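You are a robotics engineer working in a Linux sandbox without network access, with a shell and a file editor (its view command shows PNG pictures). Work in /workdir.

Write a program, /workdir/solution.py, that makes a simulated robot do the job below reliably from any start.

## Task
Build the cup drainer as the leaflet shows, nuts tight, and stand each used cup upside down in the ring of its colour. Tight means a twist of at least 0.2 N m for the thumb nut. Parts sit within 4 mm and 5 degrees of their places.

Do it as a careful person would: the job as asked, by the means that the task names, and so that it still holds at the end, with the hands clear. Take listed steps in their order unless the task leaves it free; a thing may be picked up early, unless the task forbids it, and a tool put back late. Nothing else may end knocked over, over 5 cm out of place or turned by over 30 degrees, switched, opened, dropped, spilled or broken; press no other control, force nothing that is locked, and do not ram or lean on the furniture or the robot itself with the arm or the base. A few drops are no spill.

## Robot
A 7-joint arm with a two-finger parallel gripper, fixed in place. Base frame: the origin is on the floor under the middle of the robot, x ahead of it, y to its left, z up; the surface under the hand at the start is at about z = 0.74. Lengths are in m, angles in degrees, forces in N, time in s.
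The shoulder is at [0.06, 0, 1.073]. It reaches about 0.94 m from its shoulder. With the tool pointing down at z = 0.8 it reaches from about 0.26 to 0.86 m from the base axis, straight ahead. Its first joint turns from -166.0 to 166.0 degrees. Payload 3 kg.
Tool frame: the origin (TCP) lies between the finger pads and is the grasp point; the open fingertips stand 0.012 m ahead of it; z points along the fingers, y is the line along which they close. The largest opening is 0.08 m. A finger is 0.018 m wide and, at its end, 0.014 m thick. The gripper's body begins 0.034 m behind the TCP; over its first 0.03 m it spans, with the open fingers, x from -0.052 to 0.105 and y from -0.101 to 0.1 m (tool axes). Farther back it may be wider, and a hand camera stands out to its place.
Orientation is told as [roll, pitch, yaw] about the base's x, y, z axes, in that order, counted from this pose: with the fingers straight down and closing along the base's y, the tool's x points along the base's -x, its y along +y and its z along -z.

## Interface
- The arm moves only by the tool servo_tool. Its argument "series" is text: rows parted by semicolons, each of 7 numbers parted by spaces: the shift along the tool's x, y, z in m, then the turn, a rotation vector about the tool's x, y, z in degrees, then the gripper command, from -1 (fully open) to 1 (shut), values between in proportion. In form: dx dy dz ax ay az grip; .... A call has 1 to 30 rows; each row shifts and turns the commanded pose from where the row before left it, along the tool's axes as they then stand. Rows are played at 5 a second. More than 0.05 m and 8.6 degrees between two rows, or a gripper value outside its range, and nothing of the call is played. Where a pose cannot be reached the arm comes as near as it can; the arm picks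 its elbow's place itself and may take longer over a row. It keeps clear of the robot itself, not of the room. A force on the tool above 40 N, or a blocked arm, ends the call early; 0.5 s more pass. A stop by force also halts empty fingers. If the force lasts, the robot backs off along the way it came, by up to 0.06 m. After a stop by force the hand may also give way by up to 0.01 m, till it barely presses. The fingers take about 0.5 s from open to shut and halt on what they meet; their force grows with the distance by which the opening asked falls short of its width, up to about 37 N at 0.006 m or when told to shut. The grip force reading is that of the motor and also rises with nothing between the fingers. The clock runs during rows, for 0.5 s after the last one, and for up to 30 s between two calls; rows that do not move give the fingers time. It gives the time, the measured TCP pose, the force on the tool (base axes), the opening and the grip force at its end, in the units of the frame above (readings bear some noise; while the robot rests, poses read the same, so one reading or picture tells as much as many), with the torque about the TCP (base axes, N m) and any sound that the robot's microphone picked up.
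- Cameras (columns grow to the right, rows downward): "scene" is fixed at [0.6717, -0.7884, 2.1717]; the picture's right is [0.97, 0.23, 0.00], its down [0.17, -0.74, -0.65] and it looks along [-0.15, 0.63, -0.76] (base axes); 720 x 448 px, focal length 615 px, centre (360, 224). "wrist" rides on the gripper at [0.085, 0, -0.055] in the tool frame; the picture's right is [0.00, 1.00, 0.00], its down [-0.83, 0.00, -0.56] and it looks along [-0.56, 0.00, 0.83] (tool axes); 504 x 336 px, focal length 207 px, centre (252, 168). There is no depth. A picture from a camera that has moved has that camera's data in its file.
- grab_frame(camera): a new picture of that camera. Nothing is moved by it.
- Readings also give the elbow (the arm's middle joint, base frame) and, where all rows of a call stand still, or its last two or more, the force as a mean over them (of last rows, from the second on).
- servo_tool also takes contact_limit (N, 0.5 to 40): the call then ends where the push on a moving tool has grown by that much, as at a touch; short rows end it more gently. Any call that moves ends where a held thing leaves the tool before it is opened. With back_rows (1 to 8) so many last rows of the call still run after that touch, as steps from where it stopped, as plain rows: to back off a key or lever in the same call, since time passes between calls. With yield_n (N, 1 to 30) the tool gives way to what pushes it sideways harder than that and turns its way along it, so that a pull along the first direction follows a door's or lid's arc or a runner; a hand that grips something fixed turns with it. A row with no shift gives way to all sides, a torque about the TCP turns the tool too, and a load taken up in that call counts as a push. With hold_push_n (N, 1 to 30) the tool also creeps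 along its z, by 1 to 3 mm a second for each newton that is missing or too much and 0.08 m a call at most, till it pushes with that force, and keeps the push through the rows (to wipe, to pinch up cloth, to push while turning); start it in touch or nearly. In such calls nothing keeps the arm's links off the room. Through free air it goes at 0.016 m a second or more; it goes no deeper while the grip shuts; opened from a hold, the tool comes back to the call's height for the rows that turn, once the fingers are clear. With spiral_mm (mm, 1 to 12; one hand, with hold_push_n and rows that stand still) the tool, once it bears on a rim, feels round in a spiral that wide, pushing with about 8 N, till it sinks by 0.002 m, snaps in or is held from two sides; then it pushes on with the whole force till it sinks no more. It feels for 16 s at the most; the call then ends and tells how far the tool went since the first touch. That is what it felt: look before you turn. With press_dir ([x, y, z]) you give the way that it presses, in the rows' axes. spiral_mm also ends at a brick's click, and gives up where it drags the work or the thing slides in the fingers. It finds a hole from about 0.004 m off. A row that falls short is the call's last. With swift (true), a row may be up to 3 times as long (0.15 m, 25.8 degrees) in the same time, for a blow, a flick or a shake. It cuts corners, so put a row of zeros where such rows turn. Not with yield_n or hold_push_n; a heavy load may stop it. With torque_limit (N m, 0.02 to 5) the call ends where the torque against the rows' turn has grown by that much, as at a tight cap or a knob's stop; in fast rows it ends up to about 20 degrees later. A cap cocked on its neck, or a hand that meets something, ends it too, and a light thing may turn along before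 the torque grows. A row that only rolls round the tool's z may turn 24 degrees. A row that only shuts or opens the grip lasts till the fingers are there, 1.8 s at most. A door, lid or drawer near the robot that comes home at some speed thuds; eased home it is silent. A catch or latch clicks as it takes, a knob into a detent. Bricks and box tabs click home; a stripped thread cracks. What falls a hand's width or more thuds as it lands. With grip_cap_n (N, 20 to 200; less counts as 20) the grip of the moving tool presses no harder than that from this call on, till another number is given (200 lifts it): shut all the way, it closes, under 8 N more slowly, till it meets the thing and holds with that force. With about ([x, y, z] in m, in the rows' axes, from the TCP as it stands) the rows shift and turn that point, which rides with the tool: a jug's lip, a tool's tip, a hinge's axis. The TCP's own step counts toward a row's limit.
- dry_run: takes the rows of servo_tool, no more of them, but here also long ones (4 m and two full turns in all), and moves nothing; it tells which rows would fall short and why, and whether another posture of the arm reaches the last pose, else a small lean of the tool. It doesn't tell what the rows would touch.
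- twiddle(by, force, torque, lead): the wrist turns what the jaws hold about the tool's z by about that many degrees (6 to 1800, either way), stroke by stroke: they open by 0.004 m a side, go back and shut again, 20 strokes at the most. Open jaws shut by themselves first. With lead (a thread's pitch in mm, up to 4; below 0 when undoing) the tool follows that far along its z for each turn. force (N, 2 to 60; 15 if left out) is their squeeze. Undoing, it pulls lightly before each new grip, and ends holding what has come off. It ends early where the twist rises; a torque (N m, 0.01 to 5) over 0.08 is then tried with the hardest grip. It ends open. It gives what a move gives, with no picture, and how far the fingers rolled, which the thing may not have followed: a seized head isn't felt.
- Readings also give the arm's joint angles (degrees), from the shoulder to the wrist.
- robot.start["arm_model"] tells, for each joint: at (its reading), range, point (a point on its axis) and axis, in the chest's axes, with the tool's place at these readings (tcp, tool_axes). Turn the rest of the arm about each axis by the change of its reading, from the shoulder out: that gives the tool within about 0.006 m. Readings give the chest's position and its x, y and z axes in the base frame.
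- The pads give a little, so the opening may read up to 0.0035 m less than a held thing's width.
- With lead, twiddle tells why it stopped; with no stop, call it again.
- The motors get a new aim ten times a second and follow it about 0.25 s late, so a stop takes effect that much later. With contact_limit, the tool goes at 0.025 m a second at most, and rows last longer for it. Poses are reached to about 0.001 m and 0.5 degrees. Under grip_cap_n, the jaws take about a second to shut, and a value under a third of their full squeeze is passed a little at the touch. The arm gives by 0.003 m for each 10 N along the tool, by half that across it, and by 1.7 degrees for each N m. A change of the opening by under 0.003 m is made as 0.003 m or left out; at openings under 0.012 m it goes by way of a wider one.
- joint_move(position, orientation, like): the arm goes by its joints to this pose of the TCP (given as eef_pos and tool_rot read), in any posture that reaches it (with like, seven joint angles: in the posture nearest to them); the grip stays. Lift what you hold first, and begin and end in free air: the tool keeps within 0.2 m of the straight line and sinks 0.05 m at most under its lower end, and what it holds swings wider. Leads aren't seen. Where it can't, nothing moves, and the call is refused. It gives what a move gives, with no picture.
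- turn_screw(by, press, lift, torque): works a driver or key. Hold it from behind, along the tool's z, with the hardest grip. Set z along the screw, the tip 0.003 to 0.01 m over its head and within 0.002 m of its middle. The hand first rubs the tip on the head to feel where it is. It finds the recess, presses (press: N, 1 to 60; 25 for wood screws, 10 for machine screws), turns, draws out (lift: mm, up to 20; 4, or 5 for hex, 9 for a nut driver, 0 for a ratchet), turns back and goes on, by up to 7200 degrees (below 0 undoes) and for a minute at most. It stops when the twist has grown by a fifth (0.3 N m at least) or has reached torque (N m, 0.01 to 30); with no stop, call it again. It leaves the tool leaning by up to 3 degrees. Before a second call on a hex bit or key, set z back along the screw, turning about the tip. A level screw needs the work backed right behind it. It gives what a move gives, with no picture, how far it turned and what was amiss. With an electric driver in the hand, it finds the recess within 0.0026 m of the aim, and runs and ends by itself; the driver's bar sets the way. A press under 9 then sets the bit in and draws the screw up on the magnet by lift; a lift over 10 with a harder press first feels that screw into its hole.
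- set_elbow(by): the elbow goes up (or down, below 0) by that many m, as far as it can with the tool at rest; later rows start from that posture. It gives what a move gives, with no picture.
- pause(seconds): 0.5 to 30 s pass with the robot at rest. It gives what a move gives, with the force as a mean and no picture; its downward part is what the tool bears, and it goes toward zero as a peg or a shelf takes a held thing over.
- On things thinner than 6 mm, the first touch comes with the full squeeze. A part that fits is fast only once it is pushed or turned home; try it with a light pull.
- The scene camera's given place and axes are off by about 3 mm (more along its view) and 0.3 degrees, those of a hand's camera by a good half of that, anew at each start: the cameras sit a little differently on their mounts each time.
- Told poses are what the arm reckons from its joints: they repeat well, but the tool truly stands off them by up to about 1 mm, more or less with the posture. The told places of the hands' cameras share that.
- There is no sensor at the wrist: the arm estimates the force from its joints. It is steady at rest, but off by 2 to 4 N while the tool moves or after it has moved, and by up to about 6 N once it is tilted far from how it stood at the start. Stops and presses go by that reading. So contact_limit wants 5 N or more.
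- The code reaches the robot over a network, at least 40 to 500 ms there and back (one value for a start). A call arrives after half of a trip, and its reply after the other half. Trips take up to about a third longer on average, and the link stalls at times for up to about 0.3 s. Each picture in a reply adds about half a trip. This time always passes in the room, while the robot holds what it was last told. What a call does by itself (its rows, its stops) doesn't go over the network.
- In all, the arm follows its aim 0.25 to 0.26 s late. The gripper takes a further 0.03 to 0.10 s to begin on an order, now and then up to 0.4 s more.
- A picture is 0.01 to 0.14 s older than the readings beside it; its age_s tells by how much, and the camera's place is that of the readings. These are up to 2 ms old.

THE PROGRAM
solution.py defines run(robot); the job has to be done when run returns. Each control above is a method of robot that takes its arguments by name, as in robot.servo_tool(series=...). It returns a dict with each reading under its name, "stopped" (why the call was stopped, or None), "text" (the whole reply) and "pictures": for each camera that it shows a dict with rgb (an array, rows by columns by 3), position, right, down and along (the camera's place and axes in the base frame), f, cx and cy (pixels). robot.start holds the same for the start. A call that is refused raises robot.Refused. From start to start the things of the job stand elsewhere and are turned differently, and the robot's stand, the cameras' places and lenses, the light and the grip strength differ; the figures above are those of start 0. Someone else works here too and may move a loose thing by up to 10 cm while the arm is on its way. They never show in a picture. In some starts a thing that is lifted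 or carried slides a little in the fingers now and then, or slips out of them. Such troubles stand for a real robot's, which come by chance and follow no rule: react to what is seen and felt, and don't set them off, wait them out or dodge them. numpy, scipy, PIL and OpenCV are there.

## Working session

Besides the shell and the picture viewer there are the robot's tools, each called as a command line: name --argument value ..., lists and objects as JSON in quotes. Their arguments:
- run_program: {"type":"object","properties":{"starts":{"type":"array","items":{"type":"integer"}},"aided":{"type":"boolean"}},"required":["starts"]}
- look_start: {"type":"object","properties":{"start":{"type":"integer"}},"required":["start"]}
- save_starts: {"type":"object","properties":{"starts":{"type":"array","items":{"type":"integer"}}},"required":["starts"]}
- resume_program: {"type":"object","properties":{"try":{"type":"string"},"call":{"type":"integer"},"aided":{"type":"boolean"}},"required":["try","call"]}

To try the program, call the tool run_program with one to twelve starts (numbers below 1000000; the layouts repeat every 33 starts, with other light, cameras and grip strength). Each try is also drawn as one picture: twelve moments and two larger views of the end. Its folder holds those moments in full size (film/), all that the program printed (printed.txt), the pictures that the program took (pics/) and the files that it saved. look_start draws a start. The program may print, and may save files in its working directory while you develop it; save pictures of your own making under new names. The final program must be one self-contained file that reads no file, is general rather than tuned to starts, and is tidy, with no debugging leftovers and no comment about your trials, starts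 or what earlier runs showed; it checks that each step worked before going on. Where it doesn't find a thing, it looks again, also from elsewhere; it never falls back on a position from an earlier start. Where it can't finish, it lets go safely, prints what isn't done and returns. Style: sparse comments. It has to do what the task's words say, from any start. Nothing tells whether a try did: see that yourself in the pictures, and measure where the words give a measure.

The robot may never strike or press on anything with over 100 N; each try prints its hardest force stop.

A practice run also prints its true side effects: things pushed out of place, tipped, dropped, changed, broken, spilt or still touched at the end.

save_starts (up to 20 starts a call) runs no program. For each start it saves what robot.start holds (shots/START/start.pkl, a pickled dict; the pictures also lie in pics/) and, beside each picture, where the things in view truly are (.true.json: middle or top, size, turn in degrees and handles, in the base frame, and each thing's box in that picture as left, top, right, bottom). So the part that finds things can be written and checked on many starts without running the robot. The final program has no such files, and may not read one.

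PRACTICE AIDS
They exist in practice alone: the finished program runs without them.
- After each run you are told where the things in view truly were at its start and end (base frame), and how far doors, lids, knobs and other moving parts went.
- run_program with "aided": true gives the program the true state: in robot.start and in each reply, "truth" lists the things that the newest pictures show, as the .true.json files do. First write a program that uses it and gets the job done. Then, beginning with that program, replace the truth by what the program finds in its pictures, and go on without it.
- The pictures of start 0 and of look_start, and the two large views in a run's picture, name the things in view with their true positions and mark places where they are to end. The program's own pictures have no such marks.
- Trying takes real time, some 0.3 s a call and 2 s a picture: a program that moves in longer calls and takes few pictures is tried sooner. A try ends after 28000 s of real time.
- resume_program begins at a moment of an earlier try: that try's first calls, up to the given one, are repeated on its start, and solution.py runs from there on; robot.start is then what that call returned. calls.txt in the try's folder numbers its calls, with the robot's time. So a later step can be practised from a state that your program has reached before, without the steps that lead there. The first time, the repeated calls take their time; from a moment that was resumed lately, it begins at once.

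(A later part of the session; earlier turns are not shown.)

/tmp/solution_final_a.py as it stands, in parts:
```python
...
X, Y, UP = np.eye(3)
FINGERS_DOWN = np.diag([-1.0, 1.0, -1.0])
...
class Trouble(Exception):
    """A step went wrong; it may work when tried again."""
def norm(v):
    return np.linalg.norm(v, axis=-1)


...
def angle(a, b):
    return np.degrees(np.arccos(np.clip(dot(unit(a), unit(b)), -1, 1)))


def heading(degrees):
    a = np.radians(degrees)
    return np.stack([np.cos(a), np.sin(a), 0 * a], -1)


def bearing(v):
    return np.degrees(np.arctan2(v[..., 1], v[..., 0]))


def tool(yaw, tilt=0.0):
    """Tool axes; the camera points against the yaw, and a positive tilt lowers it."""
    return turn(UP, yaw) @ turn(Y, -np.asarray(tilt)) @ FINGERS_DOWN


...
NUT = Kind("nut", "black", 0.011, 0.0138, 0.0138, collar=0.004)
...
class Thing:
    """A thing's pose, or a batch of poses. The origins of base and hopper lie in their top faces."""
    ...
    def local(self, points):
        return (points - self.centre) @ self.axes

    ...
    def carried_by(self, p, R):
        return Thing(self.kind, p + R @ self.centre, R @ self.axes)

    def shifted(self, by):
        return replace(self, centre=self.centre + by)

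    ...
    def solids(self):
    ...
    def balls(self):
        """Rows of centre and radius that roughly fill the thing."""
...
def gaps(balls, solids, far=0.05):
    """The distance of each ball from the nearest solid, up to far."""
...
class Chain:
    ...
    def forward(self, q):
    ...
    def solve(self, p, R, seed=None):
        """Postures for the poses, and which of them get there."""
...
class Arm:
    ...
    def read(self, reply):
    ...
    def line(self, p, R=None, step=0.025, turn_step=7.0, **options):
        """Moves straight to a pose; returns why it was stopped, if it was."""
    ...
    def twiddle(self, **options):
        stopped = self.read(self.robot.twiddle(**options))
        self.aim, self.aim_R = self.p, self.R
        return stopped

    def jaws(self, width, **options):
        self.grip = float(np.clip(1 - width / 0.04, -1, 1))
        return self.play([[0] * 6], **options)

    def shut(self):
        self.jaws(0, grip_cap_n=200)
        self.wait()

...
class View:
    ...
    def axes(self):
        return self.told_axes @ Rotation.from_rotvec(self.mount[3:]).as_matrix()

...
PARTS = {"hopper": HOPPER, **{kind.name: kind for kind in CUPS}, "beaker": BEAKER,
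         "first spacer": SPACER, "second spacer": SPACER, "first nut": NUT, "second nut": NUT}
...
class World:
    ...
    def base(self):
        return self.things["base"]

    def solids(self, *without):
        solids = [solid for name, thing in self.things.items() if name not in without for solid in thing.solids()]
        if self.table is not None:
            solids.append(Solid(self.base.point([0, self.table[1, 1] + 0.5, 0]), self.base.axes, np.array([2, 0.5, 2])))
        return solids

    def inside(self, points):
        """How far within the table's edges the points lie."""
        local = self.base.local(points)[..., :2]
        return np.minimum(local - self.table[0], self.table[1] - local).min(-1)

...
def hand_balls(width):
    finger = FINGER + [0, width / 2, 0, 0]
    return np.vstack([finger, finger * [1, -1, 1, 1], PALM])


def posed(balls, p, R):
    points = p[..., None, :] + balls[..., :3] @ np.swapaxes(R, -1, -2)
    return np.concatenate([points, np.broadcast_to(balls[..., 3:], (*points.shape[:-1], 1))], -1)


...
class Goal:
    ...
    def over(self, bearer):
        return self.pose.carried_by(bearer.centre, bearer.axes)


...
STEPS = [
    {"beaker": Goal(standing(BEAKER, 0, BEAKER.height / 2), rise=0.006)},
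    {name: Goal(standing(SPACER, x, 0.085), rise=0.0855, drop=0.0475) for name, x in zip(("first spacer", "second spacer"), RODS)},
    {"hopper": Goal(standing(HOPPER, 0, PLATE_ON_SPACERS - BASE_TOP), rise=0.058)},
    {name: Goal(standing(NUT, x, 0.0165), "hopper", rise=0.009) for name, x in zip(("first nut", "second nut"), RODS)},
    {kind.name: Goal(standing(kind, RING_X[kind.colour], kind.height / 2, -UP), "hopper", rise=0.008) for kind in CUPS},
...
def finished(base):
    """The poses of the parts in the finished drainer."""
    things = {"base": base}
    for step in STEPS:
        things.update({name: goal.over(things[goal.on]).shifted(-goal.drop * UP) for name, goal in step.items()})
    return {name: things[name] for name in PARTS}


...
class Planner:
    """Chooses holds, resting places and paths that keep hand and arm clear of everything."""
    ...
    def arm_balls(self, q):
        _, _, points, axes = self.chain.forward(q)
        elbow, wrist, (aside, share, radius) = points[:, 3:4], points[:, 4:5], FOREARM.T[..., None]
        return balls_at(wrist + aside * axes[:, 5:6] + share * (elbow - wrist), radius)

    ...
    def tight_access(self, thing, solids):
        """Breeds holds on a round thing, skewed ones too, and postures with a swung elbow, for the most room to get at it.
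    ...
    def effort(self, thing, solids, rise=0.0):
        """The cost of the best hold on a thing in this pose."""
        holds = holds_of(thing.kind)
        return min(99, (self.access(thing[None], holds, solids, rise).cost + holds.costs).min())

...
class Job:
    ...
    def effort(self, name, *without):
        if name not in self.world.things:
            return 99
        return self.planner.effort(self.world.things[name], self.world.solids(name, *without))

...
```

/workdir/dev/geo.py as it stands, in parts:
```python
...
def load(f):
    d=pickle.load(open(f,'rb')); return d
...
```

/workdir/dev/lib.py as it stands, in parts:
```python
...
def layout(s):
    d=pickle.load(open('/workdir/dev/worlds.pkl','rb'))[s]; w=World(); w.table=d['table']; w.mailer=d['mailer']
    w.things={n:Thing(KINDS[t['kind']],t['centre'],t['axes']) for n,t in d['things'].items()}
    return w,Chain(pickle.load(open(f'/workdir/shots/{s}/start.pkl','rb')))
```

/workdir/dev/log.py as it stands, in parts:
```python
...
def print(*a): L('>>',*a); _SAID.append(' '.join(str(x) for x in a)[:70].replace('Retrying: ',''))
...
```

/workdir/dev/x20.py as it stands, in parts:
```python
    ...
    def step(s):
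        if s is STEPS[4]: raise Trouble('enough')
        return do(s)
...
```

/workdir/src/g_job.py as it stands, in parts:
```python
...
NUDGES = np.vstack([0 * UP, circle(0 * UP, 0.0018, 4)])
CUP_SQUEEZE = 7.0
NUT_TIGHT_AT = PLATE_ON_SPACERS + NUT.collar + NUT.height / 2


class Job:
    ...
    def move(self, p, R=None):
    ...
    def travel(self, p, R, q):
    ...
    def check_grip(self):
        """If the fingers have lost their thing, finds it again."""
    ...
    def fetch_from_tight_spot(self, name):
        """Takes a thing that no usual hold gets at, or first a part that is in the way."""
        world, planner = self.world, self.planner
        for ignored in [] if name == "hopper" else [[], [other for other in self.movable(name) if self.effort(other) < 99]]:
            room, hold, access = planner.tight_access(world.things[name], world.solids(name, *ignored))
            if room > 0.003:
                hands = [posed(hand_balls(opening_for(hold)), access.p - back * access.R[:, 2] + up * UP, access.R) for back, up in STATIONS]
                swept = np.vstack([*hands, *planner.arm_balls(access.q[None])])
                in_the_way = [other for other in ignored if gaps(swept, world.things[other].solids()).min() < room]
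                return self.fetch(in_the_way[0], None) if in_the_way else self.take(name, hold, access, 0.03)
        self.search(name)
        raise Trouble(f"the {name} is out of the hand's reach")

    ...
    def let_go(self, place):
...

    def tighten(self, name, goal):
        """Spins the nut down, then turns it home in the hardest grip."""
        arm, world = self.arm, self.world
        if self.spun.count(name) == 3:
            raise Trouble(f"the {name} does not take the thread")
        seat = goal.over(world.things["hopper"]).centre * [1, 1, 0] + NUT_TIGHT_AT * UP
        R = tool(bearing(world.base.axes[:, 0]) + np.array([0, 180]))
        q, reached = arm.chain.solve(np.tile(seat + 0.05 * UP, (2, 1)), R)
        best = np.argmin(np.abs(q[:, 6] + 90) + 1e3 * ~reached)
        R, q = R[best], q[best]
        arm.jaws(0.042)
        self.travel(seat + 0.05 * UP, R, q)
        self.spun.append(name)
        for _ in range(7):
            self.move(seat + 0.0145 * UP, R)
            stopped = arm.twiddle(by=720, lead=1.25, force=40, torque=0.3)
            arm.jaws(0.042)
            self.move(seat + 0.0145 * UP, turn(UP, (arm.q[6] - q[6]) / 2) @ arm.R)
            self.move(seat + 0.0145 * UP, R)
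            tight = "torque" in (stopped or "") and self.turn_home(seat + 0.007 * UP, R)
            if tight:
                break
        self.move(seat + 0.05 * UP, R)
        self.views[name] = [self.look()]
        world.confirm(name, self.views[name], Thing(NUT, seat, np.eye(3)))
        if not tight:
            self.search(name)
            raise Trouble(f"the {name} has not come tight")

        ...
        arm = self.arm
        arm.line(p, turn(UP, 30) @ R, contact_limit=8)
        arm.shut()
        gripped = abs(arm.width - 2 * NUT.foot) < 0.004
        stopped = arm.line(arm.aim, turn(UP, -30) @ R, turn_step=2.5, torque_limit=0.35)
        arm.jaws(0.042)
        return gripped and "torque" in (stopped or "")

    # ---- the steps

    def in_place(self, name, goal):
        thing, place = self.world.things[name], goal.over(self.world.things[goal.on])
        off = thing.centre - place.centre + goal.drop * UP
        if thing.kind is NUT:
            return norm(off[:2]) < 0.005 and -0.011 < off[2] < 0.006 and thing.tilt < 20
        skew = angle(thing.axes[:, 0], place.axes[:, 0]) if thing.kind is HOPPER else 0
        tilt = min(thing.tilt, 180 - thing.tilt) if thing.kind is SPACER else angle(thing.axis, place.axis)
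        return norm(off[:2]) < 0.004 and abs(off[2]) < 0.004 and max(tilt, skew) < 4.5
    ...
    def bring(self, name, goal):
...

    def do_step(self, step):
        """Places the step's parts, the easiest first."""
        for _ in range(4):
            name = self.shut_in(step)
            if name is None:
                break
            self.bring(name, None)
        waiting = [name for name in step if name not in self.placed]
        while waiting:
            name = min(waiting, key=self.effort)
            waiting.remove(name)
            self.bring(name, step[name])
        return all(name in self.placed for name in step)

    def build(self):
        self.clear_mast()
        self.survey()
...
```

run_program --starts '[132,136,141,145,148,153,157,160]'

```text
start 132: the program ran to its end; ended at 1086 s after 602 calls; force stops 0; side effects: none; picture: runs/061_start132/film.png
truly, at the start (base frame, m): catch beaker middle [0.53, 0.139, 0.775], turned 65.0 degrees; drain hopper middle [0.381, 0.291, 0.765], turned -44.0 degrees; spacer tube middle [0.544, 0.026, 0.777], turned 55.0 degrees; spacer tube middle [0.71, 0.38, 0.777], turned 96.0 degrees; used orange cup middle [0.503, 0.571, 0.78], turned -19.0 degrees; used teal cup middle [0.315, 0.561, 0.78], turned -12.0 degrees; used green cup middle [0.229, 0.473, 0.78], turned -65.0 degrees; thumb nut middle [0.789, 0.294, 0.747], turned 24.0 degrees; thumb nut middle [0.69, 0.188, 0.747], turned -1.0 degrees; red mailer left front ear middle [0.614, -0.037, 0.741], turned to -0.0 degrees (shut 90.0, open 0.0); red mailer left inner wall middle [0.615, 0.075, 0.741], turned to 0.0 degrees (shut 90.0, open 0.0); red mailer left wall top middle [0.639, 0.054, 0.741], turned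 to 0.0 degrees (shut 90.0, open 0.0); red mailer left outer wall middle [0.664, 0.032, 0.741], turned to -0.0 degrees (shut 90.0, open 0.0); red mailer front wall middle [0.696, -0.11, 0.741], turned to 0.0 degrees (shut 90.0, open 0.0); red mailer middle [0.753, -0.045, 0.741], turned -41.0 degrees; red mailer left back ear middle [0.726, 0.091, 0.741], turned to 0.0 degrees (shut 90.0, open 0.0)
truly, at the end (base frame, m): catch beaker middle [0.48, 0.397, 0.795], turned 0.0 degrees; drain hopper middle [0.481, 0.397, 0.86], turned -45.0 degrees; spacer tube middle [0.581, 0.295, 0.797], turned 79.0 degrees; spacer tube middle [0.38, 0.496, 0.797], turned 140.0 degrees; used orange cup middle [0.424, 0.455, 0.917], turned -178.0 degrees; used teal cup middle [0.481, 0.397, 0.917], turned 92.0 degrees; used green cup middle [0.538, 0.34, 0.917], turned 180.0 degrees; thumb nut middle [0.581, 0.296, 0.884], turned 134.0 degrees; thumb nut middle [0.38, 0.496, 0.884], turned -21.0 degrees; peg board middle [0.665, 0.262, 0.753], turned -45.0 degrees; drainer leaflet middle [0.683, 0.642, 0.873], turned -50.0 degrees
truly, parts that move: red mailer left front ear turns from 90 (shut) to 0 (open) degrees: -0 at the start, -0 to -0 on the way, -0 at the end; red mailer left inner wall turns from 90 (shut) to 0 (open) degrees: 0 at the start, 0 to 0 on the way, -0 at the end; red mailer left wall top turns from 90 (shut) to 0 (open) degrees: 0 at the start, 0 to 0 on the way, -0 at the end; red mailer left outer wall turns from 90 (shut) to 0 (open) degrees: -0 at the start, -0 to -0 on the way, -0 at the end; red mailer front wall turns from 90 (shut) to 0 (open) degrees: 0 at the start, 0 to 0 on the way, 0 at the end; red mailer left back ear turns from 90 (shut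) to 0 (open) degrees: 0 at the start, 0 to 0 on the way, -0 at the end; red mailer left lid wing turns from 90 (shut) to 0 (open) degrees: 0 at the start, -0.1 to 0 on the way, -0 at the end; red mailer back wall turns from 90 (shut) to 0 (open) degrees: -0 at the start, -0.1 to -0 on the way, -0 at the end
Retrying: not where it was: orange cup
The drainer is built and the cups stand in their rings.

start 136: the program ran to its end; ended at 1305 s after 727 calls; force stops 0; side effects: none; picture: runs/061_start136/film.png
truly, at the start (base frame, m): catch beaker middle [0.556, 0.102, 0.775], turned -2.0 degrees; drain hopper middle [0.385, 0.329, 0.765], turned -43.0 degrees; spacer tube middle [0.6, 0.366, 0.77], turned 40.0 degrees; spacer tube middle [0.64, 0.228, 0.777], turned 159.0 degrees; used orange cup middle [0.454, 0.623, 0.78], turned -62.0 degrees; used teal cup middle [0.357, 0.686, 0.78], turned -49.0 degrees; used green cup middle [0.22, 0.531, 0.78], turned -153.0 degrees; thumb nut middle [0.557, 0.531, 0.747], turned 175.0 degrees; thumb nut middle [0.616, 0.441, 0.747], turned -89.0 degrees
truly, at the end (base frame, m): catch beaker middle [0.481, 0.468, 0.795], turned -18.0 degrees; drain hopper middle [0.481, 0.467, 0.86], turned -45.0 degrees; spacer tube middle [0.581, 0.366, 0.797], turned 144.0 degrees; spacer tube middle [0.38, 0.567, 0.797], turned 155.0 degrees; used orange cup middle [0.423, 0.524, 0.917], turned -173.0 degrees; used teal cup middle [0.481, 0.468, 0.917], turned -148.0 degrees; used green cup middle [0.539, 0.409, 0.917], turned 97.0 degrees; thumb nut middle [0.581, 0.366, 0.884], turned 103.0 degrees; thumb nut middle [0.38, 0.567, 0.884], turned 1.0 degrees; drainer leaflet middle [0.65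, 0.691, 0.873], turned -52.0 degrees; peg board middle [0.639, 0.329, 0.753], turned -43.0 degrees
truly, parts that move: red mailer left inner wall turns from 90 (shut) to 0 (open) degrees: 0 at the start, 0 to 0 on the way, 0 at the end; red mailer left wall top turns from 90 (shut) to 0 (open) degrees: 0 at the start, 0 to 0 on the way, -0 at the end; red mailer left outer wall turns from 90 (shut) to 0 (open) degrees: -0 at the start, -0 to -0 on the way, 0 at the end; red mailer left back ear turns from 90 (shut) to 0 (open) degrees: 0 at the start, 0 to 0 on the way, 0 at the end; red mailer left front ear turns from 90 (shut) to 0 (open) degrees: -0 at the start, -0 to -0 on the way, -0 at the end; red mailer left lid wing turns from 90 (shut) to 0 (open) degrees: 0 at the start, 0 to 0 on the way, -0 at the end; red mailer back wall turns from 90 (shut) to 0 (open) degrees: -0 at the start, -0 to -0 on the way, 0 at the end; red mailer front wall turns from 90 (shut) to 0 (open) degrees: 0 at the start, 0 to 0 on the way, 0 at the end
The drainer is built and the cups stand in their rings.

start 141: the program ran to its end; ended at 1438 s after 833 calls; force stops 1, the hardest at 40 N; side effects: none; picture: runs/061_start141/film.png
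truly, at the start (base frame, m): catch beaker middle [0.598, 0.083, 0.775], turned -54.0 degrees; drain hopper middle [0.377, 0.295, 0.765], turned -34.0 degrees; spacer tube middle [0.594, 0.194, 0.777], turned -143.0 degrees; spacer tube middle [0.807, 0.253, 0.777], turned 24.0 degrees; used orange cup middle [0.299, 0.547, 0.78], turned 19.0 degrees; used teal cup middle [0.41, 0.61, 0.78], turned -138.0 degrees; used green cup middle [0.238, 0.463, 0.78], turned -130.0 degrees; thumb nut middle [0.641, 0.327, 0.747], turned 18.0 degrees; thumb nut middle [0.61, 0.424, 0.747], turned -129.0 degrees
truly, at the end (base frame, m): catch beaker middle [0.481, 0.396, 0.795], turned -69.0 degrees; drain hopper middle [0.481, 0.396, 0.86], turned -45.0 degrees; spacer tube middle [0.381, 0.496, 0.797], turned -56.0 degrees; spacer tube middle [0.581, 0.295, 0.797], turned 80.0 degrees; used orange cup middle [0.422, 0.454, 0.917], turned 149.0 degrees; used teal cup middle [0.48, 0.396, 0.917], turned -117.0 degrees; used green cup middle [0.539, 0.339, 0.917], turned -93.0 degrees; thumb nut middle [0.581, 0.296, 0.884], turned -27.0 degrees; thumb nut middle [0.38, 0.496, 0.884], turned 66.0 degrees; drainer leaflet middle [0.739, 0.564, 0.873], turned -59.0 degrees; peg board middle [0.682, 0.259, 0.753], turned -37.0 degrees
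truly, parts that move: red mailer left inner wall turns from 90 (shut) to 0 (open) degrees: 0 at the start, 0 to 0 on the way, -0 at the end; red mailer left wall top turns from 90 (shut) to 0 (open) degrees: 0 at the start, 0 to 0 on the way, -0 at the end; red mailer left front ear turns from 90 (shut) to 0 (open) degrees: -0 at the start, -0.2 to -0 on the way, -0.1 at the end; red mailer left outer wall turns from 90 (shut) to 0 (open) degrees: -0 at the start, -0 to -0 on the way, -0 at the end; red mailer left back ear turns from 90 (shut) to 0 (open) degrees: 0 at the start, 0 to 0 on the way, -0 at the end; red mailer front wall turns from 90 (shut) to 0 (open) degrees: 0 at the start, -0.3 to 0 on the way, -0.3 at the end; red mailer left lid wing turns from 90 (shut) to 0 (open) degrees: 0 at the start, 0 to 0 on the way, 0 at the end; red mailer back wall turns from 90 (shut) to 0 (open) degrees: -0 at the start, -0 to -0 on the way, -0 at the end
Retrying: the held thing left the tool; the commanded pose is now the measured one
Retrying: the second spacer is not in the fingers
Retrying: the held thing left the tool; the commanded pose is now the measured one
Retrying: the first nut is not in the fingers
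Retrying: the held thing left the tool; the commanded pose is now the measured one
Retrying: the green cup is not in the fingers
The drainer is built and the cups stand in their rings.

start 145: the program ran to its end; ended at 1283 s after 626 calls; force stops 0; side effects: none; picture: runs/061_start145/film.png
truly, at the start (base frame, m): catch beaker middle [0.771, 0.244, 0.775], turned 149.0 degrees; drain hopper middle [0.387, 0.274, 0.765], turned 121.0 degrees; spacer tube middle [0.64, 0.332, 0.777], turned 92.0 degrees; spacer tube middle [0.67, 0.172, 0.777], turned -122.0 degrees; used orange cup middle [0.327, 0.574, 0.78], turned 123.0 degrees; used teal cup middle [0.624, 0.43, 0.78], turned -83.0 degrees; used green cup middle [0.212, 0.48, 0.78], turned 13.0 degrees; thumb nut middle [0.536, 0.523, 0.747], turned 38.0 degrees; thumb nut middle [0.552, 0.151, 0.747], turned 25.0 degrees
truly, at the end (base frame, m): catch beaker middle [0.481, 0.395, 0.795], turned 174.0 degrees; drain hopper middle [0.481, 0.396, 0.86], turned -45.0 degrees; spacer tube middle [0.581, 0.295, 0.797], turned -54.0 degrees; spacer tube middle [0.381, 0.496, 0.797], turned -11.0 degrees; used orange cup middle [0.422, 0.454, 0.917], turned -23.0 degrees; used teal cup middle [0.481, 0.396, 0.917], turned -178.0 degrees; used green cup middle [0.538, 0.338, 0.917], turned 87.0 degrees; thumb nut middle [0.38, 0.496, 0.884], turned -48.0 degrees; thumb nut middle [0.581, 0.296, 0.884], turned 42.0 degrees; peg board middle [0.665, 0.262, 0.753], turned -45.0 degrees; drainer leaflet middle [0.639, 0.656, 0.873], turned -43.0 degrees
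truly, parts that move: red mailer left inner wall turns from 90 (shut) to 0 (open) degrees: 0 at the start, 0 to 0.1 on the way, 0.1 at the end; red mailer left wall top turns from 90 (shut) to 0 (open) degrees: 0 at the start, 0 to 0 on the way, -0 at the end; red mailer left outer wall turns from 90 (shut) to 0 (open) degrees: -0 at the start, -0 to -0 on the way, 0 at the end; red mailer left back ear turns from 90 (shut) to 0 (open) degrees: 0 at the start, 0 to 0 on the way, -0 at the end; red mailer left front ear turns from 90 (shut) to 0 (open) degrees: -0 at the start, -0 to -0 on the way, -0 at the end; red mailer left lid wing turns from 90 (shut) to 0 (open) degrees: 0 at the start, 0 to 0 on the way, 0 at the end; red mailer back wall turns from 90 (shut) to 0 (open) degrees: -0 at the start, -0 to -0 on the way, 0 at the end; red mailer lid turns from 90 (shut) to 0 (open) degrees: -0 at the start, -0 to -0 on the way, -0 at the end
The drainer is built and the cups stand in their rings.

start 148: the program ran to its end; ended at 1240 s after 675 calls; force stops 0; side effects: none; picture: runs/061_start148/film.png
truly, at the start (base frame, m): catch beaker middle [0.541, -0.179, 0.775], turned -170.0 degrees; drain hopper middle [0.549, 0.104, 0.765], turned -91.0 degrees; spacer tube middle [0.665, -0.141, 0.787], turned 17.0 degrees; spacer tube middle [0.605, -0.109, 0.777], turned -156.0 degrees; used orange cup middle [0.815, 0.182, 0.78], turned -138.0 degrees; used teal cup middle [0.758, 0.3, 0.78], turned 73.0 degrees; used green cup middle [0.541, 0.35, 0.78], turned -49.0 degrees; thumb nut middle [0.616, -0.161, 0.747], turned -167.0 degrees; thumb nut middle [0.705, -0.099, 0.75], turned -179.0 degrees
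truly, at the end (base frame, m): catch beaker middle [0.721, 0.09, 0.795], turned 150.0 degrees; drain hopper middle [0.72, 0.09, 0.86], turned -90.0 degrees; spacer tube middle [0.72, -0.053, 0.797], turned -12.0 degrees; spacer tube middle [0.72, 0.232, 0.797], turned -176.0 degrees; used orange cup middle [0.721, 0.173, 0.917], turned 38.0 degrees; used teal cup middle [0.72, 0.09, 0.917], turned -3.0 degrees; used green cup middle [0.72, 0.008, 0.917], turned -91.0 degrees; thumb nut middle [0.72, 0.232, 0.884], turned -132.0 degrees; thumb nut middle [0.72, -0.052, 0.884], turned 158.0 degrees; drainer leaflet middle [1.009, 0.036, 0.873], turned -83.0 degrees; peg board middle [0.755, -0.135, 0.753], turned -90.0 degrees
truly, parts that move: red mailer left inner wall turns from 90 (shut) to 0 (open) degrees: 0 at the start, -0.1 to 0 on the way, -0 at the end; red mailer left wall top turns from 90 (shut) to 0 (open) degrees: 0 at the start, 0 to 0 on the way, -0 at the end; red mailer left outer wall turns from 90 (shut) to 0 (open) degrees: -0 at the start, -0 to -0 on the way, 0 at the end; red mailer left back ear turns from 90 (shut) to 0 (open) degrees: 0 at the start, 0 to 0 on the way, -0 at the end; red mailer left front ear turns from 90 (shut) to 0 (open) degrees: -0 at the start, -0 to -0 on the way, -0 at the end; red mailer left lid wing turns from 90 (shut) to 0 (open) degrees: 0 at the start, 0 to 0 on the way, -0 at the end; red mailer back wall turns from 90 (shut) to 0 (open) degrees: -0 at the start, -0 to -0 on the way, 0 at the end; red mailer front wall turns from 90 (shut) to 0 (open) degrees: 0 at the start, 0 to 0 on the way, 0 at the end
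Retrying: the fingers met something on the way to the orange cup
Retrying: the second nut lies differently
The drainer is built and the cups stand in their rings.

start 153: the program ran to its end; ended at 1329 s after 693 calls; force stops 0; side effects: none; picture: runs/061_start153/film.png
truly, at the start (base frame, m): catch beaker middle [0.488, 0.484, 0.775], turned -73.0 degrees; drain hopper middle [0.234, 0.504, 0.765], turned -4.0 degrees; spacer tube middle [0.433, 0.413, 0.777], turned 153.0 degrees; spacer tube middle [0.392, 0.771, 0.777], turned -4.0 degrees; used orange cup middle [0.009, 0.479, 0.78], turned -20.0 degrees; used teal cup middle [0.09, 0.709, 0.78], turned 54.0 degrees; used green cup middle [0.214, 0.717, 0.78], turned 72.0 degrees; thumb nut middle [0.384, 0.723, 0.747], turned 90.0 degrees; thumb nut middle [0.322, 0.751, 0.747], turned 69.0 degrees
truly, at the end (base frame, m): catch beaker middle [0.259, 0.62, 0.795], turned -93.0 degrees; drain hopper middle [0.261, 0.62, 0.86], turned 0.0 degrees; spacer tube middle [0.403, 0.62, 0.797], turned 96.0 degrees; used orange cup middle [0.009, 0.479, 0.78], turned -20.0 degrees; used teal cup middle [0.09, 0.709, 0.78], turned 54.0 degrees; used green cup middle [0.214, 0.717, 0.78], turned 72.0 degrees; thumb nut middle [0.402, 0.62, 0.884], turned 59.0 degrees; thumb nut middle [0.392, 0.795, 0.747], turned 92.0 degrees; peg board middle [0.485, 0.655, 0.753], turned 0.0 degrees; drainer leaflet middle [0.236, 0.936, 0.873], turned 8.0 degrees
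truly, parts that move: red mailer left inner wall turns from 90 (shut) to 0 (open) degrees: 0 at the start, 0 to 0 on the way, 0 at the end; red mailer left wall top turns from 90 (shut) to 0 (open) degrees: 0 at the start, 0 to 0 on the way, 0 at the end; red mailer left outer wall turns from 90 (shut) to 0 (open) degrees: -0 at the start, -0 to -0 on the way, -0 at the end; red mailer left back ear turns from 90 (shut) to 0 (open) degrees: 0 at the start, 0 to 0 on the way, 0 at the end; red mailer left front ear turns from 90 (shut) to 0 (open) degrees: -0 at the start, -0 to -0 on the way, -0 at the end; red mailer left lid wing turns from 90 (shut) to 0 (open) degrees: 0 at the start, 0 to 0 on the way, 0 at the end; red mailer back wall turns from 90 (shut) to 0 (open) degrees: -0 at the start, -0 to -0 on the way, -0 at the end; red mailer front wall turns from 90 (shut) to 0 (open) degrees: 0 at the start, 0 to 0 on the way, 0 at the end
Retrying: stopped in row 2: the held thing left the tool; the commanded pose is now the measured one
Retrying: the hopper is not in the fingers
Retrying: not where it was: first nut
Retrying: the first nut is out of the hand's reach
Retrying: the first nut is out of the hand's reach
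Retrying: the first nut is out of the hand's reach
Retrying: the first nut is out of the hand's reach
Retrying: the first nut is out of the hand's reach
Retrying: the first nut is out of the hand's reach
Retrying: the first nut is out of the hand's reach
Retrying: the first nut is out of the hand's reach
Retrying: the first nut is out of the hand's reach
Retrying: the first nut is out of the hand's reach
Retrying: the first nut is out of the hand's reach
Retrying: the first nut is out of the hand's reach
Retrying: the first nut is out of the hand's reach
Retrying: the first nut is out of the hand's reach
Retrying: the first nut is out of the hand's reach
Retrying: the first nut is out of the hand's reach
Retrying: the first nut is out of the hand's reach
Retrying: the first nut is out of the hand's reach
Retrying: the first nut is out of the hand's reach
Retrying: the first nut is out of the hand's reach
Retrying: the first nut is out of the hand's reach
Retrying: the first nut is out of the hand's reach
Retrying: the first nut is out of the hand's reach
Retrying: the first nut is out of the hand's reach
Retrying: the first nut is out of the hand's reach
Retrying: the first nut is out of the hand's reach
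Retrying: the first nut is out of the hand's reach
Retrying: the first nut is out of the hand's reach
Retrying: the first nut is out of the hand's reach
Retrying: the first nut is out of the hand's reach
Retrying: the first nut is out of the hand's reach
Not done: first nut, orange cup, teal cup, green cup

start 157: the program ran to its end; ended at 1090 s after 625 calls; force stops 0; side effects: none; picture: runs/061_start157/film.png
truly, at the start (base frame, m): catch beaker middle [0.554, -0.136, 0.775], turned -98.0 degrees; drain hopper middle [0.551, 0.105, 0.765], turned -87.0 degrees; spacer tube middle [0.731, 0.102, 0.777], turned 61.0 degrees; spacer tube middle [0.821, -0.207, 0.777], turned 116.0 degrees; used orange cup middle [0.661, 0.33, 0.78], turned -14.0 degrees; used teal cup middle [0.79, 0.294, 0.78], turned -97.0 degrees; used green cup middle [0.538, 0.334, 0.78], turned 94.0 degrees; thumb nut middle [0.864, -0.18, 0.747], turned 89.0 degrees; thumb nut middle [0.75, -0.212, 0.747], turned 121.0 degrees; red mailer left inner wall middle [0.593, -0.221, 0.741], turned to 0.0 degrees (shut 90.0, open 0.0); red mailer left front ear middle [0.505, -0.29, 0.741], turned to -0.0 degrees (shut 90.0, open 0.0); red mailer left wall top middle [0.591, -0.253, 0.741], turned to 0.0 degrees (shut 90.0, open 0.0)
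truly, at the end (base frame, m): catch beaker middle [0.67, 0.09, 0.795], turned -49.0 degrees; drain hopper middle [0.67, 0.09, 0.86], turned -90.0 degrees; spacer tube middle [0.669, 0.232, 0.797], turned 91.0 degrees; spacer tube middle [0.67, -0.052, 0.797], turned 27.0 degrees; used orange cup middle [0.67, 0.172, 0.917], turned 21.0 degrees; used teal cup middle [0.67, 0.09, 0.917], turned 176.0 degrees; used green cup middle [0.671, 0.007, 0.917], turned -90.0 degrees; thumb nut middle [0.67, -0.052, 0.884], turned 167.0 degrees; thumb nut middle [0.67, 0.232, 0.884], turned -13.0 degrees; peg board middle [0.705, -0.135, 0.753], turned -90.0 degrees; drainer leaflet middle [0.984, 0.166, 0.873], turned -84.0 degrees
truly, parts that move: red mailer left inner wall turns from 90 (shut) to 0 (open) degrees: 0 at the start, 0 to 0 on the way, -0 at the end; red mailer left front ear turns from 90 (shut) to 0 (open) degrees: -0 at the start, -0 to -0 on the way, 0 at the end; red mailer left wall top turns from 90 (shut) to 0 (open) degrees: 0 at the start, 0 to 0 on the way, -0 at the end; red mailer left outer wall turns from 90 (shut) to 0 (open) degrees: -0 at the start, -0 to -0 on the way, 0 at the end; red mailer left back ear turns from 90 (shut) to 0 (open) degrees: 0 at the start, 0 to 0 on the way, 0 at the end; red mailer left lid wing turns from 90 (shut) to 0 (open) degrees: 0 at the start, 0 to 0 on the way, 0 at the end; red mailer back wall turns from 90 (shut) to 0 (open) degrees: -0 at the start, -0 to -0 on the way, -0 at the end; red mailer front wall turns from 90 (shut) to 0 (open) degrees: 0 at the start, 0 to 0 on the way, 0 at the end
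Retrying: stopped in row 2: the held thing left the tool; the commanded pose is now the measured one
Retrying: the hopper is not in the fingers
Retrying: stopped in row 3: the held thing left the tool; the commanded pose is now the measured one
Retrying: the first nut is not in the fingers
The drainer is built and the cups stand in their rings.

start 160: the program ran to its end; ended at 1637 s after 794 calls; force stops 0; side effects: none; picture: runs/061_start160/film.png
truly, at the start (base frame, m): catch beaker middle [0.582, 0.192, 0.775], turned -148.0 degrees; drain hopper middle [0.432, 0.475, 0.765], turned 134.0 degrees; spacer tube middle [0.733, 0.375, 0.777], turned 127.0 degrees; spacer tube middle [0.586, 0.524, 0.777], turned -48.0 degrees; used orange cup middle [0.28, 0.697, 0.78], turned -51.0 degrees; used teal cup middle [0.523, 0.649, 0.78], turned -79.0 degrees; used green cup middle [0.204, 0.591, 0.78], turned -178.0 degrees; thumb nut middle [0.544, 0.279, 0.747], turned -37.0 degrees; thumb nut middle [0.703, 0.295, 0.749], turned 149.0 degrees; peg board middle [0.665, 0.403, 0.753], turned -45.0 degrees; red mailer left front ear middle [0.701, 0.168, 0.741], turned to -0.0 degrees (shut 90.0, open 0.0)
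truly, at the end (base frame, m): catch beaker middle [0.481, 0.537, 0.795], turned -143.0 degrees; drain hopper middle [0.48, 0.538, 0.86], turned -45.0 degrees; spacer tube middle [0.581, 0.437, 0.797], turned 36.0 degrees; spacer tube middle [0.381, 0.637, 0.797], turned -102.0 degrees; used orange cup middle [0.421, 0.597, 0.917], turned -99.0 degrees; used teal cup middle [0.48, 0.538, 0.917], turned 136.0 degrees; used green cup middle [0.538, 0.479, 0.917], turned 161.0 degrees; thumb nut middle [0.38, 0.638, 0.884], turned 30.0 degrees; thumb nut middle [0.581, 0.437, 0.884], turned -17.0 degrees; drainer leaflet middle [0.729, 0.709, 0.873], turned -53.0 degrees; peg board middle [0.665, 0.403, 0.753], turned -45.0 degrees
truly, parts that move: red mailer left front ear turns from 90 (shut) to 0 (open) degrees: -0 at the start, -0 to -0 on the way, -0 at the end; red mailer left inner wall turns from 90 (shut) to 0 (open) degrees: -0 at the start, -0 to -0 on the way, -0 at the end; red mailer left wall top turns from 90 (shut) to 0 (open) degrees: -0 at the start, -0 to -0 on the way, -0 at the end; red mailer left outer wall turns from 90 (shut) to 0 (open) degrees: 0 at the start, 0 to 0 on the way, 0 at the end; red mailer left back ear turns from 90 (shut) to 0 (open) degrees: 0 at the start, 0 to 0 on the way, 0 at the end; red mailer front wall turns from 90 (shut) to 0 (open) degrees: -0 at the start, -0 to -0 on the way, 0 at the end; red mailer left lid wing turns from 90 (shut) to 0 (open) degrees: 0 at the start, 0 to 0 on the way, -0 at the end
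Retrying: the second nut is out of the hand's reach
Retrying: the second nut is out of the hand's reach
Retrying: the second nut is out of the hand's reach
Retrying: the second nut lies differently
Retrying: the second nut lies differently
Retrying: the second nut lies differently
Retrying: the second nut lies differently
Retrying: the second nut is upside down
Retrying: the second nut lies differently
The drainer is built and the cups stand in their rings.
```

View /workdir/runs/061_start153/film.png

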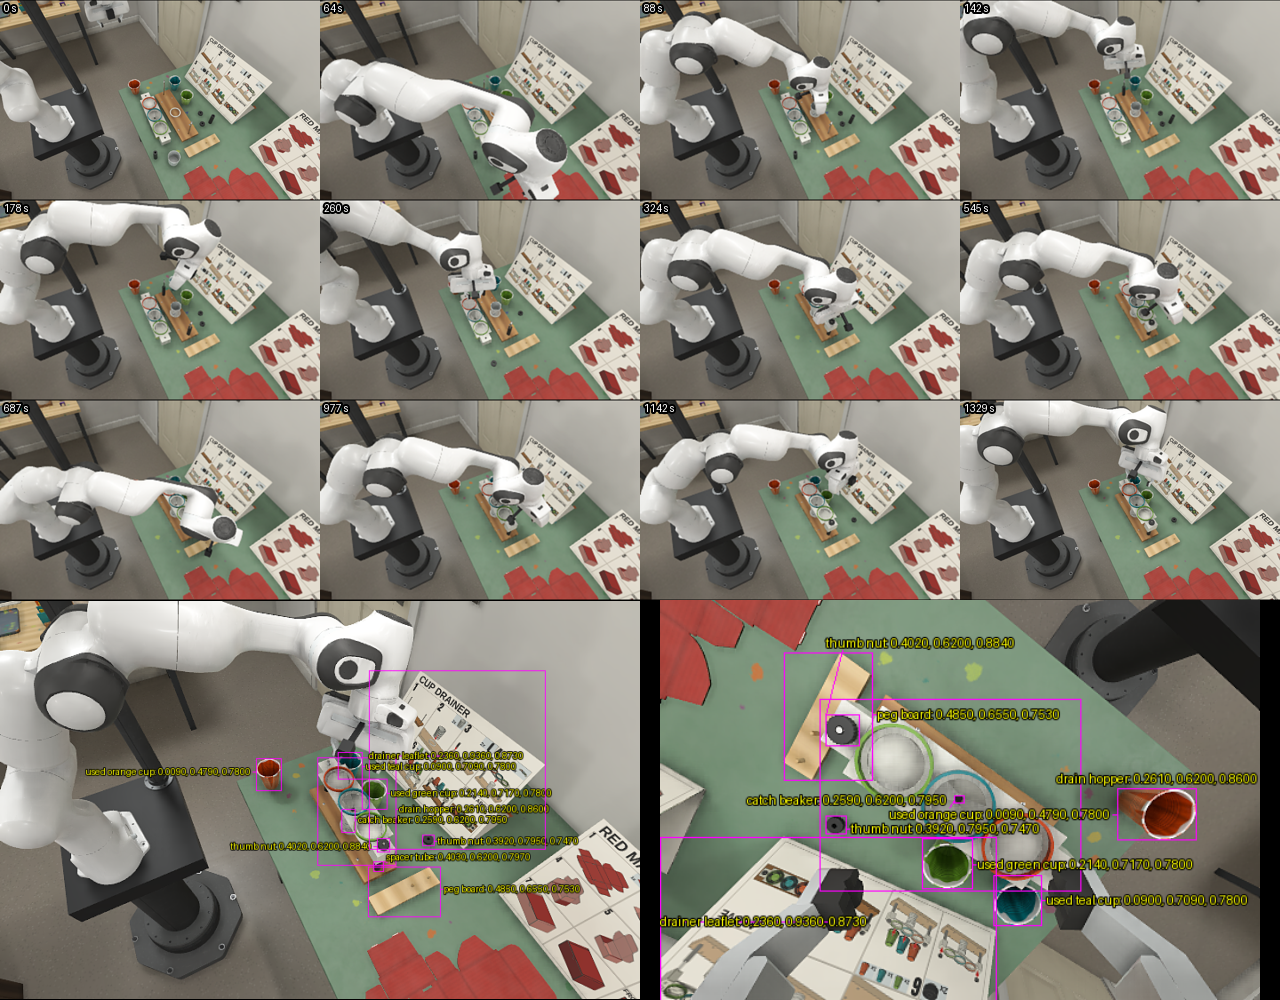

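```bash
cd /workdir; ls runs/061_start153 runs/061_start153/pics | head -20; ls runs/061_start153/pics | wc -l; grep -n "force\|stop" runs/061_start141/calls.txt | head; head -3 runs/061_start141/calls.txt
```

```text
runs/061_start153:
calls.txt
film
film.png
pics
printed.txt
solution.py

runs/061_start153/pics:
000_scene.json
000_scene.png
000_wrist.json
000_wrist.png
013_wrist.json
013_wrist.png
017_wrist.json
017_wrist.png
021_wrist.json
021_wrist.png
026_wrist.json
312
1 2.6 s joint_move
2 3.4 s servo_tool
3 3.5 s grab_frame
```

```bash
cd /workdir; cat > dev/t67.py <<'E'
exec(open('/workdir/dev/lib.py').read())
w,ch=layout(21); pl=Planner(ch,w)
print({n:t.centre.round(3).tolist() for n,t in w.things.items()})
st=pickle.load(open('/workdir/shots/21/start.pkl','rb')); print(st['arm_model']['range'],ch.low,ch.high, ch.points[0], st['arm_model']['point'],st['arm_model']['at'],st['arm_model']['tcp'])
F=finished(w.base)
for n in ('beaker','first spacer','second spacer','hopper','second nut'): w.things[n]=F[n]
w.things['first nut']=Thing(NUT,np.array([0.392,0.795,0.7495]),np.eye(3))
t=w.things['first nut']
for low in (33,30,27,24):
    ch.low[3]=low
    for label,sol in (('all',w.solids('first nut')),('none',[])):
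        e=pl.effort(t,sol); room,h,a=pl.tight_access(t,sol)
        print(low,label,round(e,1),round(room*1e3,1),a.q.round(),round(float(angle(a.R[:,2],-UP))),(h.centre*1e3).round(1))
E
python dev/t67.py
```

```text
{'base': [0.257, 0.615, 0.76], 'peg board': [0.484, 0.65, 0.74], 'first leaflet': [0.246, 0.834, 0.74], 'second leaflet': [-0.484, 0.946, 0.74], 'hopper': [0.234, 0.504, 0.782], 'orange cup': [0.009, 0.479, 0.78], 'teal cup': [0.09, 0.709, 0.78], 'green cup': [0.214, 0.717, 0.78], 'beaker': [0.488, 0.484, 0.775], 'first spacer': [0.433, 0.413, 0.777], 'second spacer': [0.392, 0.771, 0.777], 'first nut': [0.383, 0.723, 0.749], 'second nut': [0.322, 0.751, 0.749]}
[[-164.0, 164.0], [-99.0, 99.0], [-164.0, 164.0], [6.0, 174.0], [-164.0, 164.0], [-33.0, 179.0], [-209.0, 119.0]] [-157.  -92. -157.   33. -157.  -26. -202.] [157.  92. 157. 171. 157. 172. 112.] [0.06   0.0001 1.073 ] [[0.06, 0.0, 0.0], [0.06, 0.0, 0.0], [0.0299, -0.0483, 0.3108], [0.0713, 0.0215, 0.3257], [0.2692, 0.3541, 0.2588], [0.2692, 0.3541, 0.2588], [0.3143, 0.4297, 0.1518]] [58.07, -10.37, 1.24, 122.3, 0.22, 68.08, 59.2] [0.3143, 0.4297, 0.0518]
33 all 99 -18.0 [ 64.  84.  10.  33. -15.  43.   7.] 20 [-3.  0. 10.]
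33 none 3.1 12.0 [66. 77.  3. 49. -5. 25.  1.] 28 [1.2 0.  7.6]
30 all 99 -17.0 [67. 86.  1. 30.  1. 45.  7.] 19 [-3. -0. 10.]
30 none 3.0 12.0 [67. 78.  1. 48. -1. 27.  1.] 27 [1.7 0.  7.5]
27 all 99 -16.6 [68. 87. -1. 27.  1. 47.  3.] 19 [-2.7 -0.  10. ]
27 none 3.0 12.0 [  71.   78.   -6.   49.   -3.   26. -163.] 28 [-1.   0.   7.8]
24 all 99 -16.4 [ 67.  87.  -1.  27.   1.  47. -10.] 19 [-2.9 -0.  10. ]
24 none 2.9 12.0 [69. 78. -2. 48.  0. 27.  5.] 27 [1.3 0.  7.7]
```

```bash
cd /workdir; cat > dev/t68.py <<'E'
exec(open('/workdir/dev/lib.py').read())
w,ch=layout(21); pl=Planner(ch,w)
w.things['base'].centre=np.array([0.26,0.62,0.76])
print(bearing(w.things['first leaflet'].axes[:,0]))
F=finished(w.base)
for n in ('beaker','first spacer','second spacer','hopper','second nut'): w.things[n]=F[n]
w.things['first nut']=Thing(NUT,np.array([0.392,0.795,0.7495]),np.eye(3))
t=w.things['first nut']
for label,wo in (('all',[]),('leaflet',['first leaflet']),('cups',['green cup','teal cup']),('hopper',['hopper']),('drainer',['hopper','base','second nut','first spacer','second spacer','beaker'])):
    sol=w.solids('first nut',*wo)
    e=pl.effort(t,sol); room,h,a=pl.tight_access(t,sol)
    print(label,round(e,1),round(room*1e3,1),a.q.round(),round(float(angle(a.R[:,2],-UP))),(h.centre*1e3).round(1))
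    arm=pl.arm_balls(a.q[None])[0]; print('  arm',(gaps(arm,sol)*1e3).round(), 'err',norm(ch.forward(a.q[None])[0][0]-a.p).round(4))
    hb=posed(hand_balls(0.044),a.p,a.R); print('  hand',{n:round(gaps(hb,x.solids()).min()*1e3) for n,x in w.things.items() if gaps(hb,x.solids()).min()<0.04})
E
python dev/t68.py
```

```text
7.257001756485616
all 99 -18.0 [68. 84. -3. 33.  3. 43. 14.] 20 [-3.  0. 10.]
  arm [-18. -12.  -7.  10.  37.  50.  50.  50.] err 0.0004
  hand {'base': 16, 'peg board': 21, 'first leaflet': 24, 'hopper': 29, 'first nut': 8}
leaflet 99 -18.0 [  66.   84.    3.   33.   -3.   43. -179.] 20 [ 3.  0. 10.]
  arm [-18. -11.  -7.  11.  38.  50.  50.  50.] err 0.0005
  hand {'peg board': 19, 'first leaflet': 32, 'hopper': 28, 'first nut': 8}
cups 99 -17.9 [  68.   84.   -1.   33.    2.   43. -176.] 20 [ 3.  0. 10.]
  arm [-18. -12.  -7.  10.  37.  50.  50.  50.] err 0.0001
  hand {'peg board': 21, 'first leaflet': 32, 'hopper': 29, 'first nut': 8}
hopper 5.2 12.0 [  70.   78.   -5.   48.    1.   26. -171.] 28 [-1.6 -0.   7.5]
  arm [15. 14. 16. 49. 50. 50. 50. 50.] err 0.0
  hand {'peg board': 21, 'first leaflet': 28, 'hopper': 10, 'first nut': 8}
drainer 3.5 12.0 [67. 78. -0. 48.  1. 27. -2.] 27 [1.6 0.  7.5]
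  arm [50. 49. 36. 50. 50. 50. 50. 50.] err 0.0
  hand {'base': -4, 'peg board': 16, 'first leaflet': 33, 'hopper': 9, 'first nut': 8, 'second nut': 37}
```

```bash
cd /workdir; cat > dev/t69.py <<'E'
exec(open('/workdir/dev/lib.py').read())
rng=np.random.default_rng(int(sys.argv[1])); tot={}
t0=time.time()
for s in range(int(sys.argv[1]),33,2):
    w,ch=layout(s); pl=Planner(ch,w); F=finished(w.base)
    for n in ('beaker','first spacer','second spacer','hopper'): w.things[n]=F[n]
    for name in ('first nut','second nut','orange cup','teal cup','green cup'):
        if name not in w.things: continue
        t=w.things[name]; key=name.split()[1]
        loose=[n for n in PARTS if 'cup' in n or 'nut' in n]
        if pl.effort(t,w.solids(*loose))>8: continue
        for k in range(3 if key=='nut' else 1):
            for _ in range(30):
                c=t.shifted(rng.uniform(0.05,0.1)*heading(rng.uniform(0,360)))
                if gaps(c.balls(),w.solids(name)).min()>0.01 and w.inside(c.centre)>0.04: break
            else: continue
            r=tot.setdefault(key,[0,0,0,0]); r[0]+=1
            if pl.effort(c,w.solids(*loose))<99: continue
            r[1]+=1
            room=pl.tight_access(c,w.solids(*loose))[0]
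            if room>0.003: continue
            r[2]+=1; e=pl.effort(c,w.solids('hopper',*loose)); r[3]+=e<99
            print(s,name,w.base.local(c.centre).round(3),round(norm(c.centre[:2]-[0.06,0]),3),round(room*1e3),round(e,1),flush=True)
print(tot,time.time()-t0)
E
(OMP_NUM_THREADS=1 timeout 500 python dev/t69.py 0 > /tmp/a0.txt 2>&1 &  OMP_NUM_THREADS=1 timeout 500 python dev/t69.py 1 > /tmp/a1.txt 2>&1; wait); cat /tmp/a0.txt /tmp/a1.txt; cat runs/05[4-7]_*/log.txt runs/061*/printed.txt | grep "not where" | sort | uniq -c
```

```text
12 second nut [ 0.018  0.074 -0.011] 0.656 2 3.9
14 teal cup [-0.181  0.199  0.02 ] 0.898 -12 99
20 first nut [ 0.079  0.085 -0.001] 0.77 -1 0.6
22 first nut [ 0.266  0.194 -0.011] 0.898 -24 99
22 first nut [ 0.245  0.193 -0.011] 0.891 -13 99
22 first nut [ 0.217  0.213 -0.011] 0.902 -58 99
26 first nut [ 0.065  0.121 -0.011] 0.784 -1 1.2
26 first nut [ 0.037  0.134 -0.011] 0.789 -3 1.8
26 first nut [ 0.046  0.103 -0.011] 0.761 -1 1.0
32 second nut [-0.105  0.096 -0.011] 0.809 -4 3.3
32 second nut [-0.125  0.078 -0.011] 0.798 -14 4.5
32 second nut [-0.126  0.08  -0.011] 0.801 -13 99
{'nut': [78, 13, 11, np.int64(7)], 'cup': [50, 1, 1, 0]} 107.27465629577637
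19 second nut [ 0.095  0.171 -0.011] 0.842 0 3.8
21 first nut [ 0.14   0.16  -0.011] 0.846 -3 3.2
21 first nut [ 0.168  0.172 -0.011] 0.868 -26 99
21 second nut [ 0.119  0.193 -0.011] 0.868 -23 4.9
27 teal cup [-0.236  0.183  0.02 ] 0.921 -70 99
31 first nut [ 0.063  0.097 -0.011] 0.757 3 0.8
31 first nut [ 0.067  0.145 -0.011] 0.804 1 2.3
{'nut': [96, 9, 6, np.int64(5)], 'cup': [47, 1, 1, 0]} 81.42862272262573
      5 >> Retrying: not where it was: beaker
      1 >> Retrying: not where it was: first nut
      1 >> Retrying: not where it was: green cup
      1 >> Retrying: not where it was: orange cup
      3 >> Retrying: not where it was: second nut
      1 >> Retrying: not where it was: second spacer
      2 >> Retrying: not where it was: teal cup
      1 Retrying: not where it was: first nut
      1 Retrying: not where it was: orange cup
```

```bash
cd /workdir; grep -n "twiddle" runs/061_start153/calls.txt; awk '$2>590 && $2<700' runs/061_start153/calls.txt | grep grab | head -12; python - <<'E'
p='src/g_job.py'; s=open(p).read()
old=s[s.index("    def tighten(self, name, goal):"):s.index("        self.spun.append(name)")]
new='''    def go_over_rod(self, goal):
        """Brings the open fingers over a nut's rod; returns the tight nut's centre, the tool's axes and the posture."""
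        arm, world = self.arm, self.world
        seat = goal.over(world.things["hopper"]).centre * [1, 1, 0] + NUT_TIGHT_AT * UP
        R = tool(bearing(world.base.axes[:, 0]) + np.array([0, 180]))
        q, reached = arm.chain.solve(np.tile(seat + 0.05 * UP, (2, 1)), R)
        best = np.argmin(np.abs(q[:, 6] + 90) + 1e3 * ~reached)
        arm.jaws(0.042)
        self.travel(seat + 0.05 * UP, R[best], q[best])
        return seat, R[best], q[best]

    def tighten(self, name, goal):
        """Spins the nut down, then turns it home in the hardest grip."""
        arm, world = self.arm, self.world
        if self.spun.count(name) == 3:
            raise Trouble(f"the {name} does not take the thread")
        seat, R, q = self.go_over_rod(goal)
'''
s=s.replace(old,new)
s=s.replace('''    # ---- the steps
''','''    def unscrew(self, name, goal):
        """Spins the nut off its rod and lifts it with a light pull."""
        arm = self.arm
        seat, R, _ = self.go_over_rod(goal)
        self.move(seat + 0.007 * UP, R)
        for _ in range(4):
            if arm.twiddle(by=-720, lead=-1.25, force=40, torque=1):
                break
        arm.shut()
        self.held, self.hold = name, Thing(NUT, 0.007 * UP, FINGERS_DOWN)
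        self.check_grip()
        if arm.line(arm.aim + 0.012 * UP, step=0.002, contact_limit=8):
            self.let_go(self.hold.carried_by(arm.p, arm.R))
            raise Trouble(f"the {name} does not come off")
        self.move(arm.aim + 0.02 * UP)

    # ---- the steps
''')
s=s.replace('''    def do_step(self, step):''','''    def uncover(self, name):
        """Takes the hopper and what is on it off again, if only they keep the hand from this part."""
        world = self.world
        upper = [other for step in STEPS[:1:-1] for other in step if other in self.placed]
        if self.held or name not in self.loose() or "hopper" not in upper:
            return
        now, bared = (self.planner.tight_access(world.things[name], world.solids(*self.loose(), *gone))[0] for gone in ([], upper))
        for other in upper if now < TIGHT < bared else []:
            goal = self.placed.pop(other)
            if PARTS[other] is NUT:
                self.unscrew(other, goal)
            self.bring(other, None)
            if self.held or other not in world.things or self.in_place(other, goal):
                return

    def do_step(self, step):''')
s=s.replace('''            self.bring(name, step[name])
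        return all''','''            self.bring(name, step[name])
            self.uncover(name)
            if not all(name in self.placed for earlier in STEPS[:STEPS.index(step)] for name in earlier):
                return False
        return all''')
s=s.replace("if room > 0.003:","if room > TIGHT:").replace("CUP_SQUEEZE = 7.0\n","CUP_SQUEEZE = 7.0\nTIGHT = 0.003\n")
open(p,'w').write(s)
E
```

```text
232:232 365.8 s twiddle
237:237 414.6 s twiddle
242:242 464.1 s twiddle
247:247 485.1 s twiddle
313 593.0 s grab_frame
317 597.7 s grab_frame
321 602.7 s grab_frame
325 616.9 s grab_frame
329 622.1 s grab_frame
333 627.5 s grab_frame
337 641.5 s grab_frame
341 646.6 s grab_frame
345 651.6 s grab_frame
349 666.3 s grab_frame
352 669.4 s grab_frame
356 675.1 s grab_frame
```

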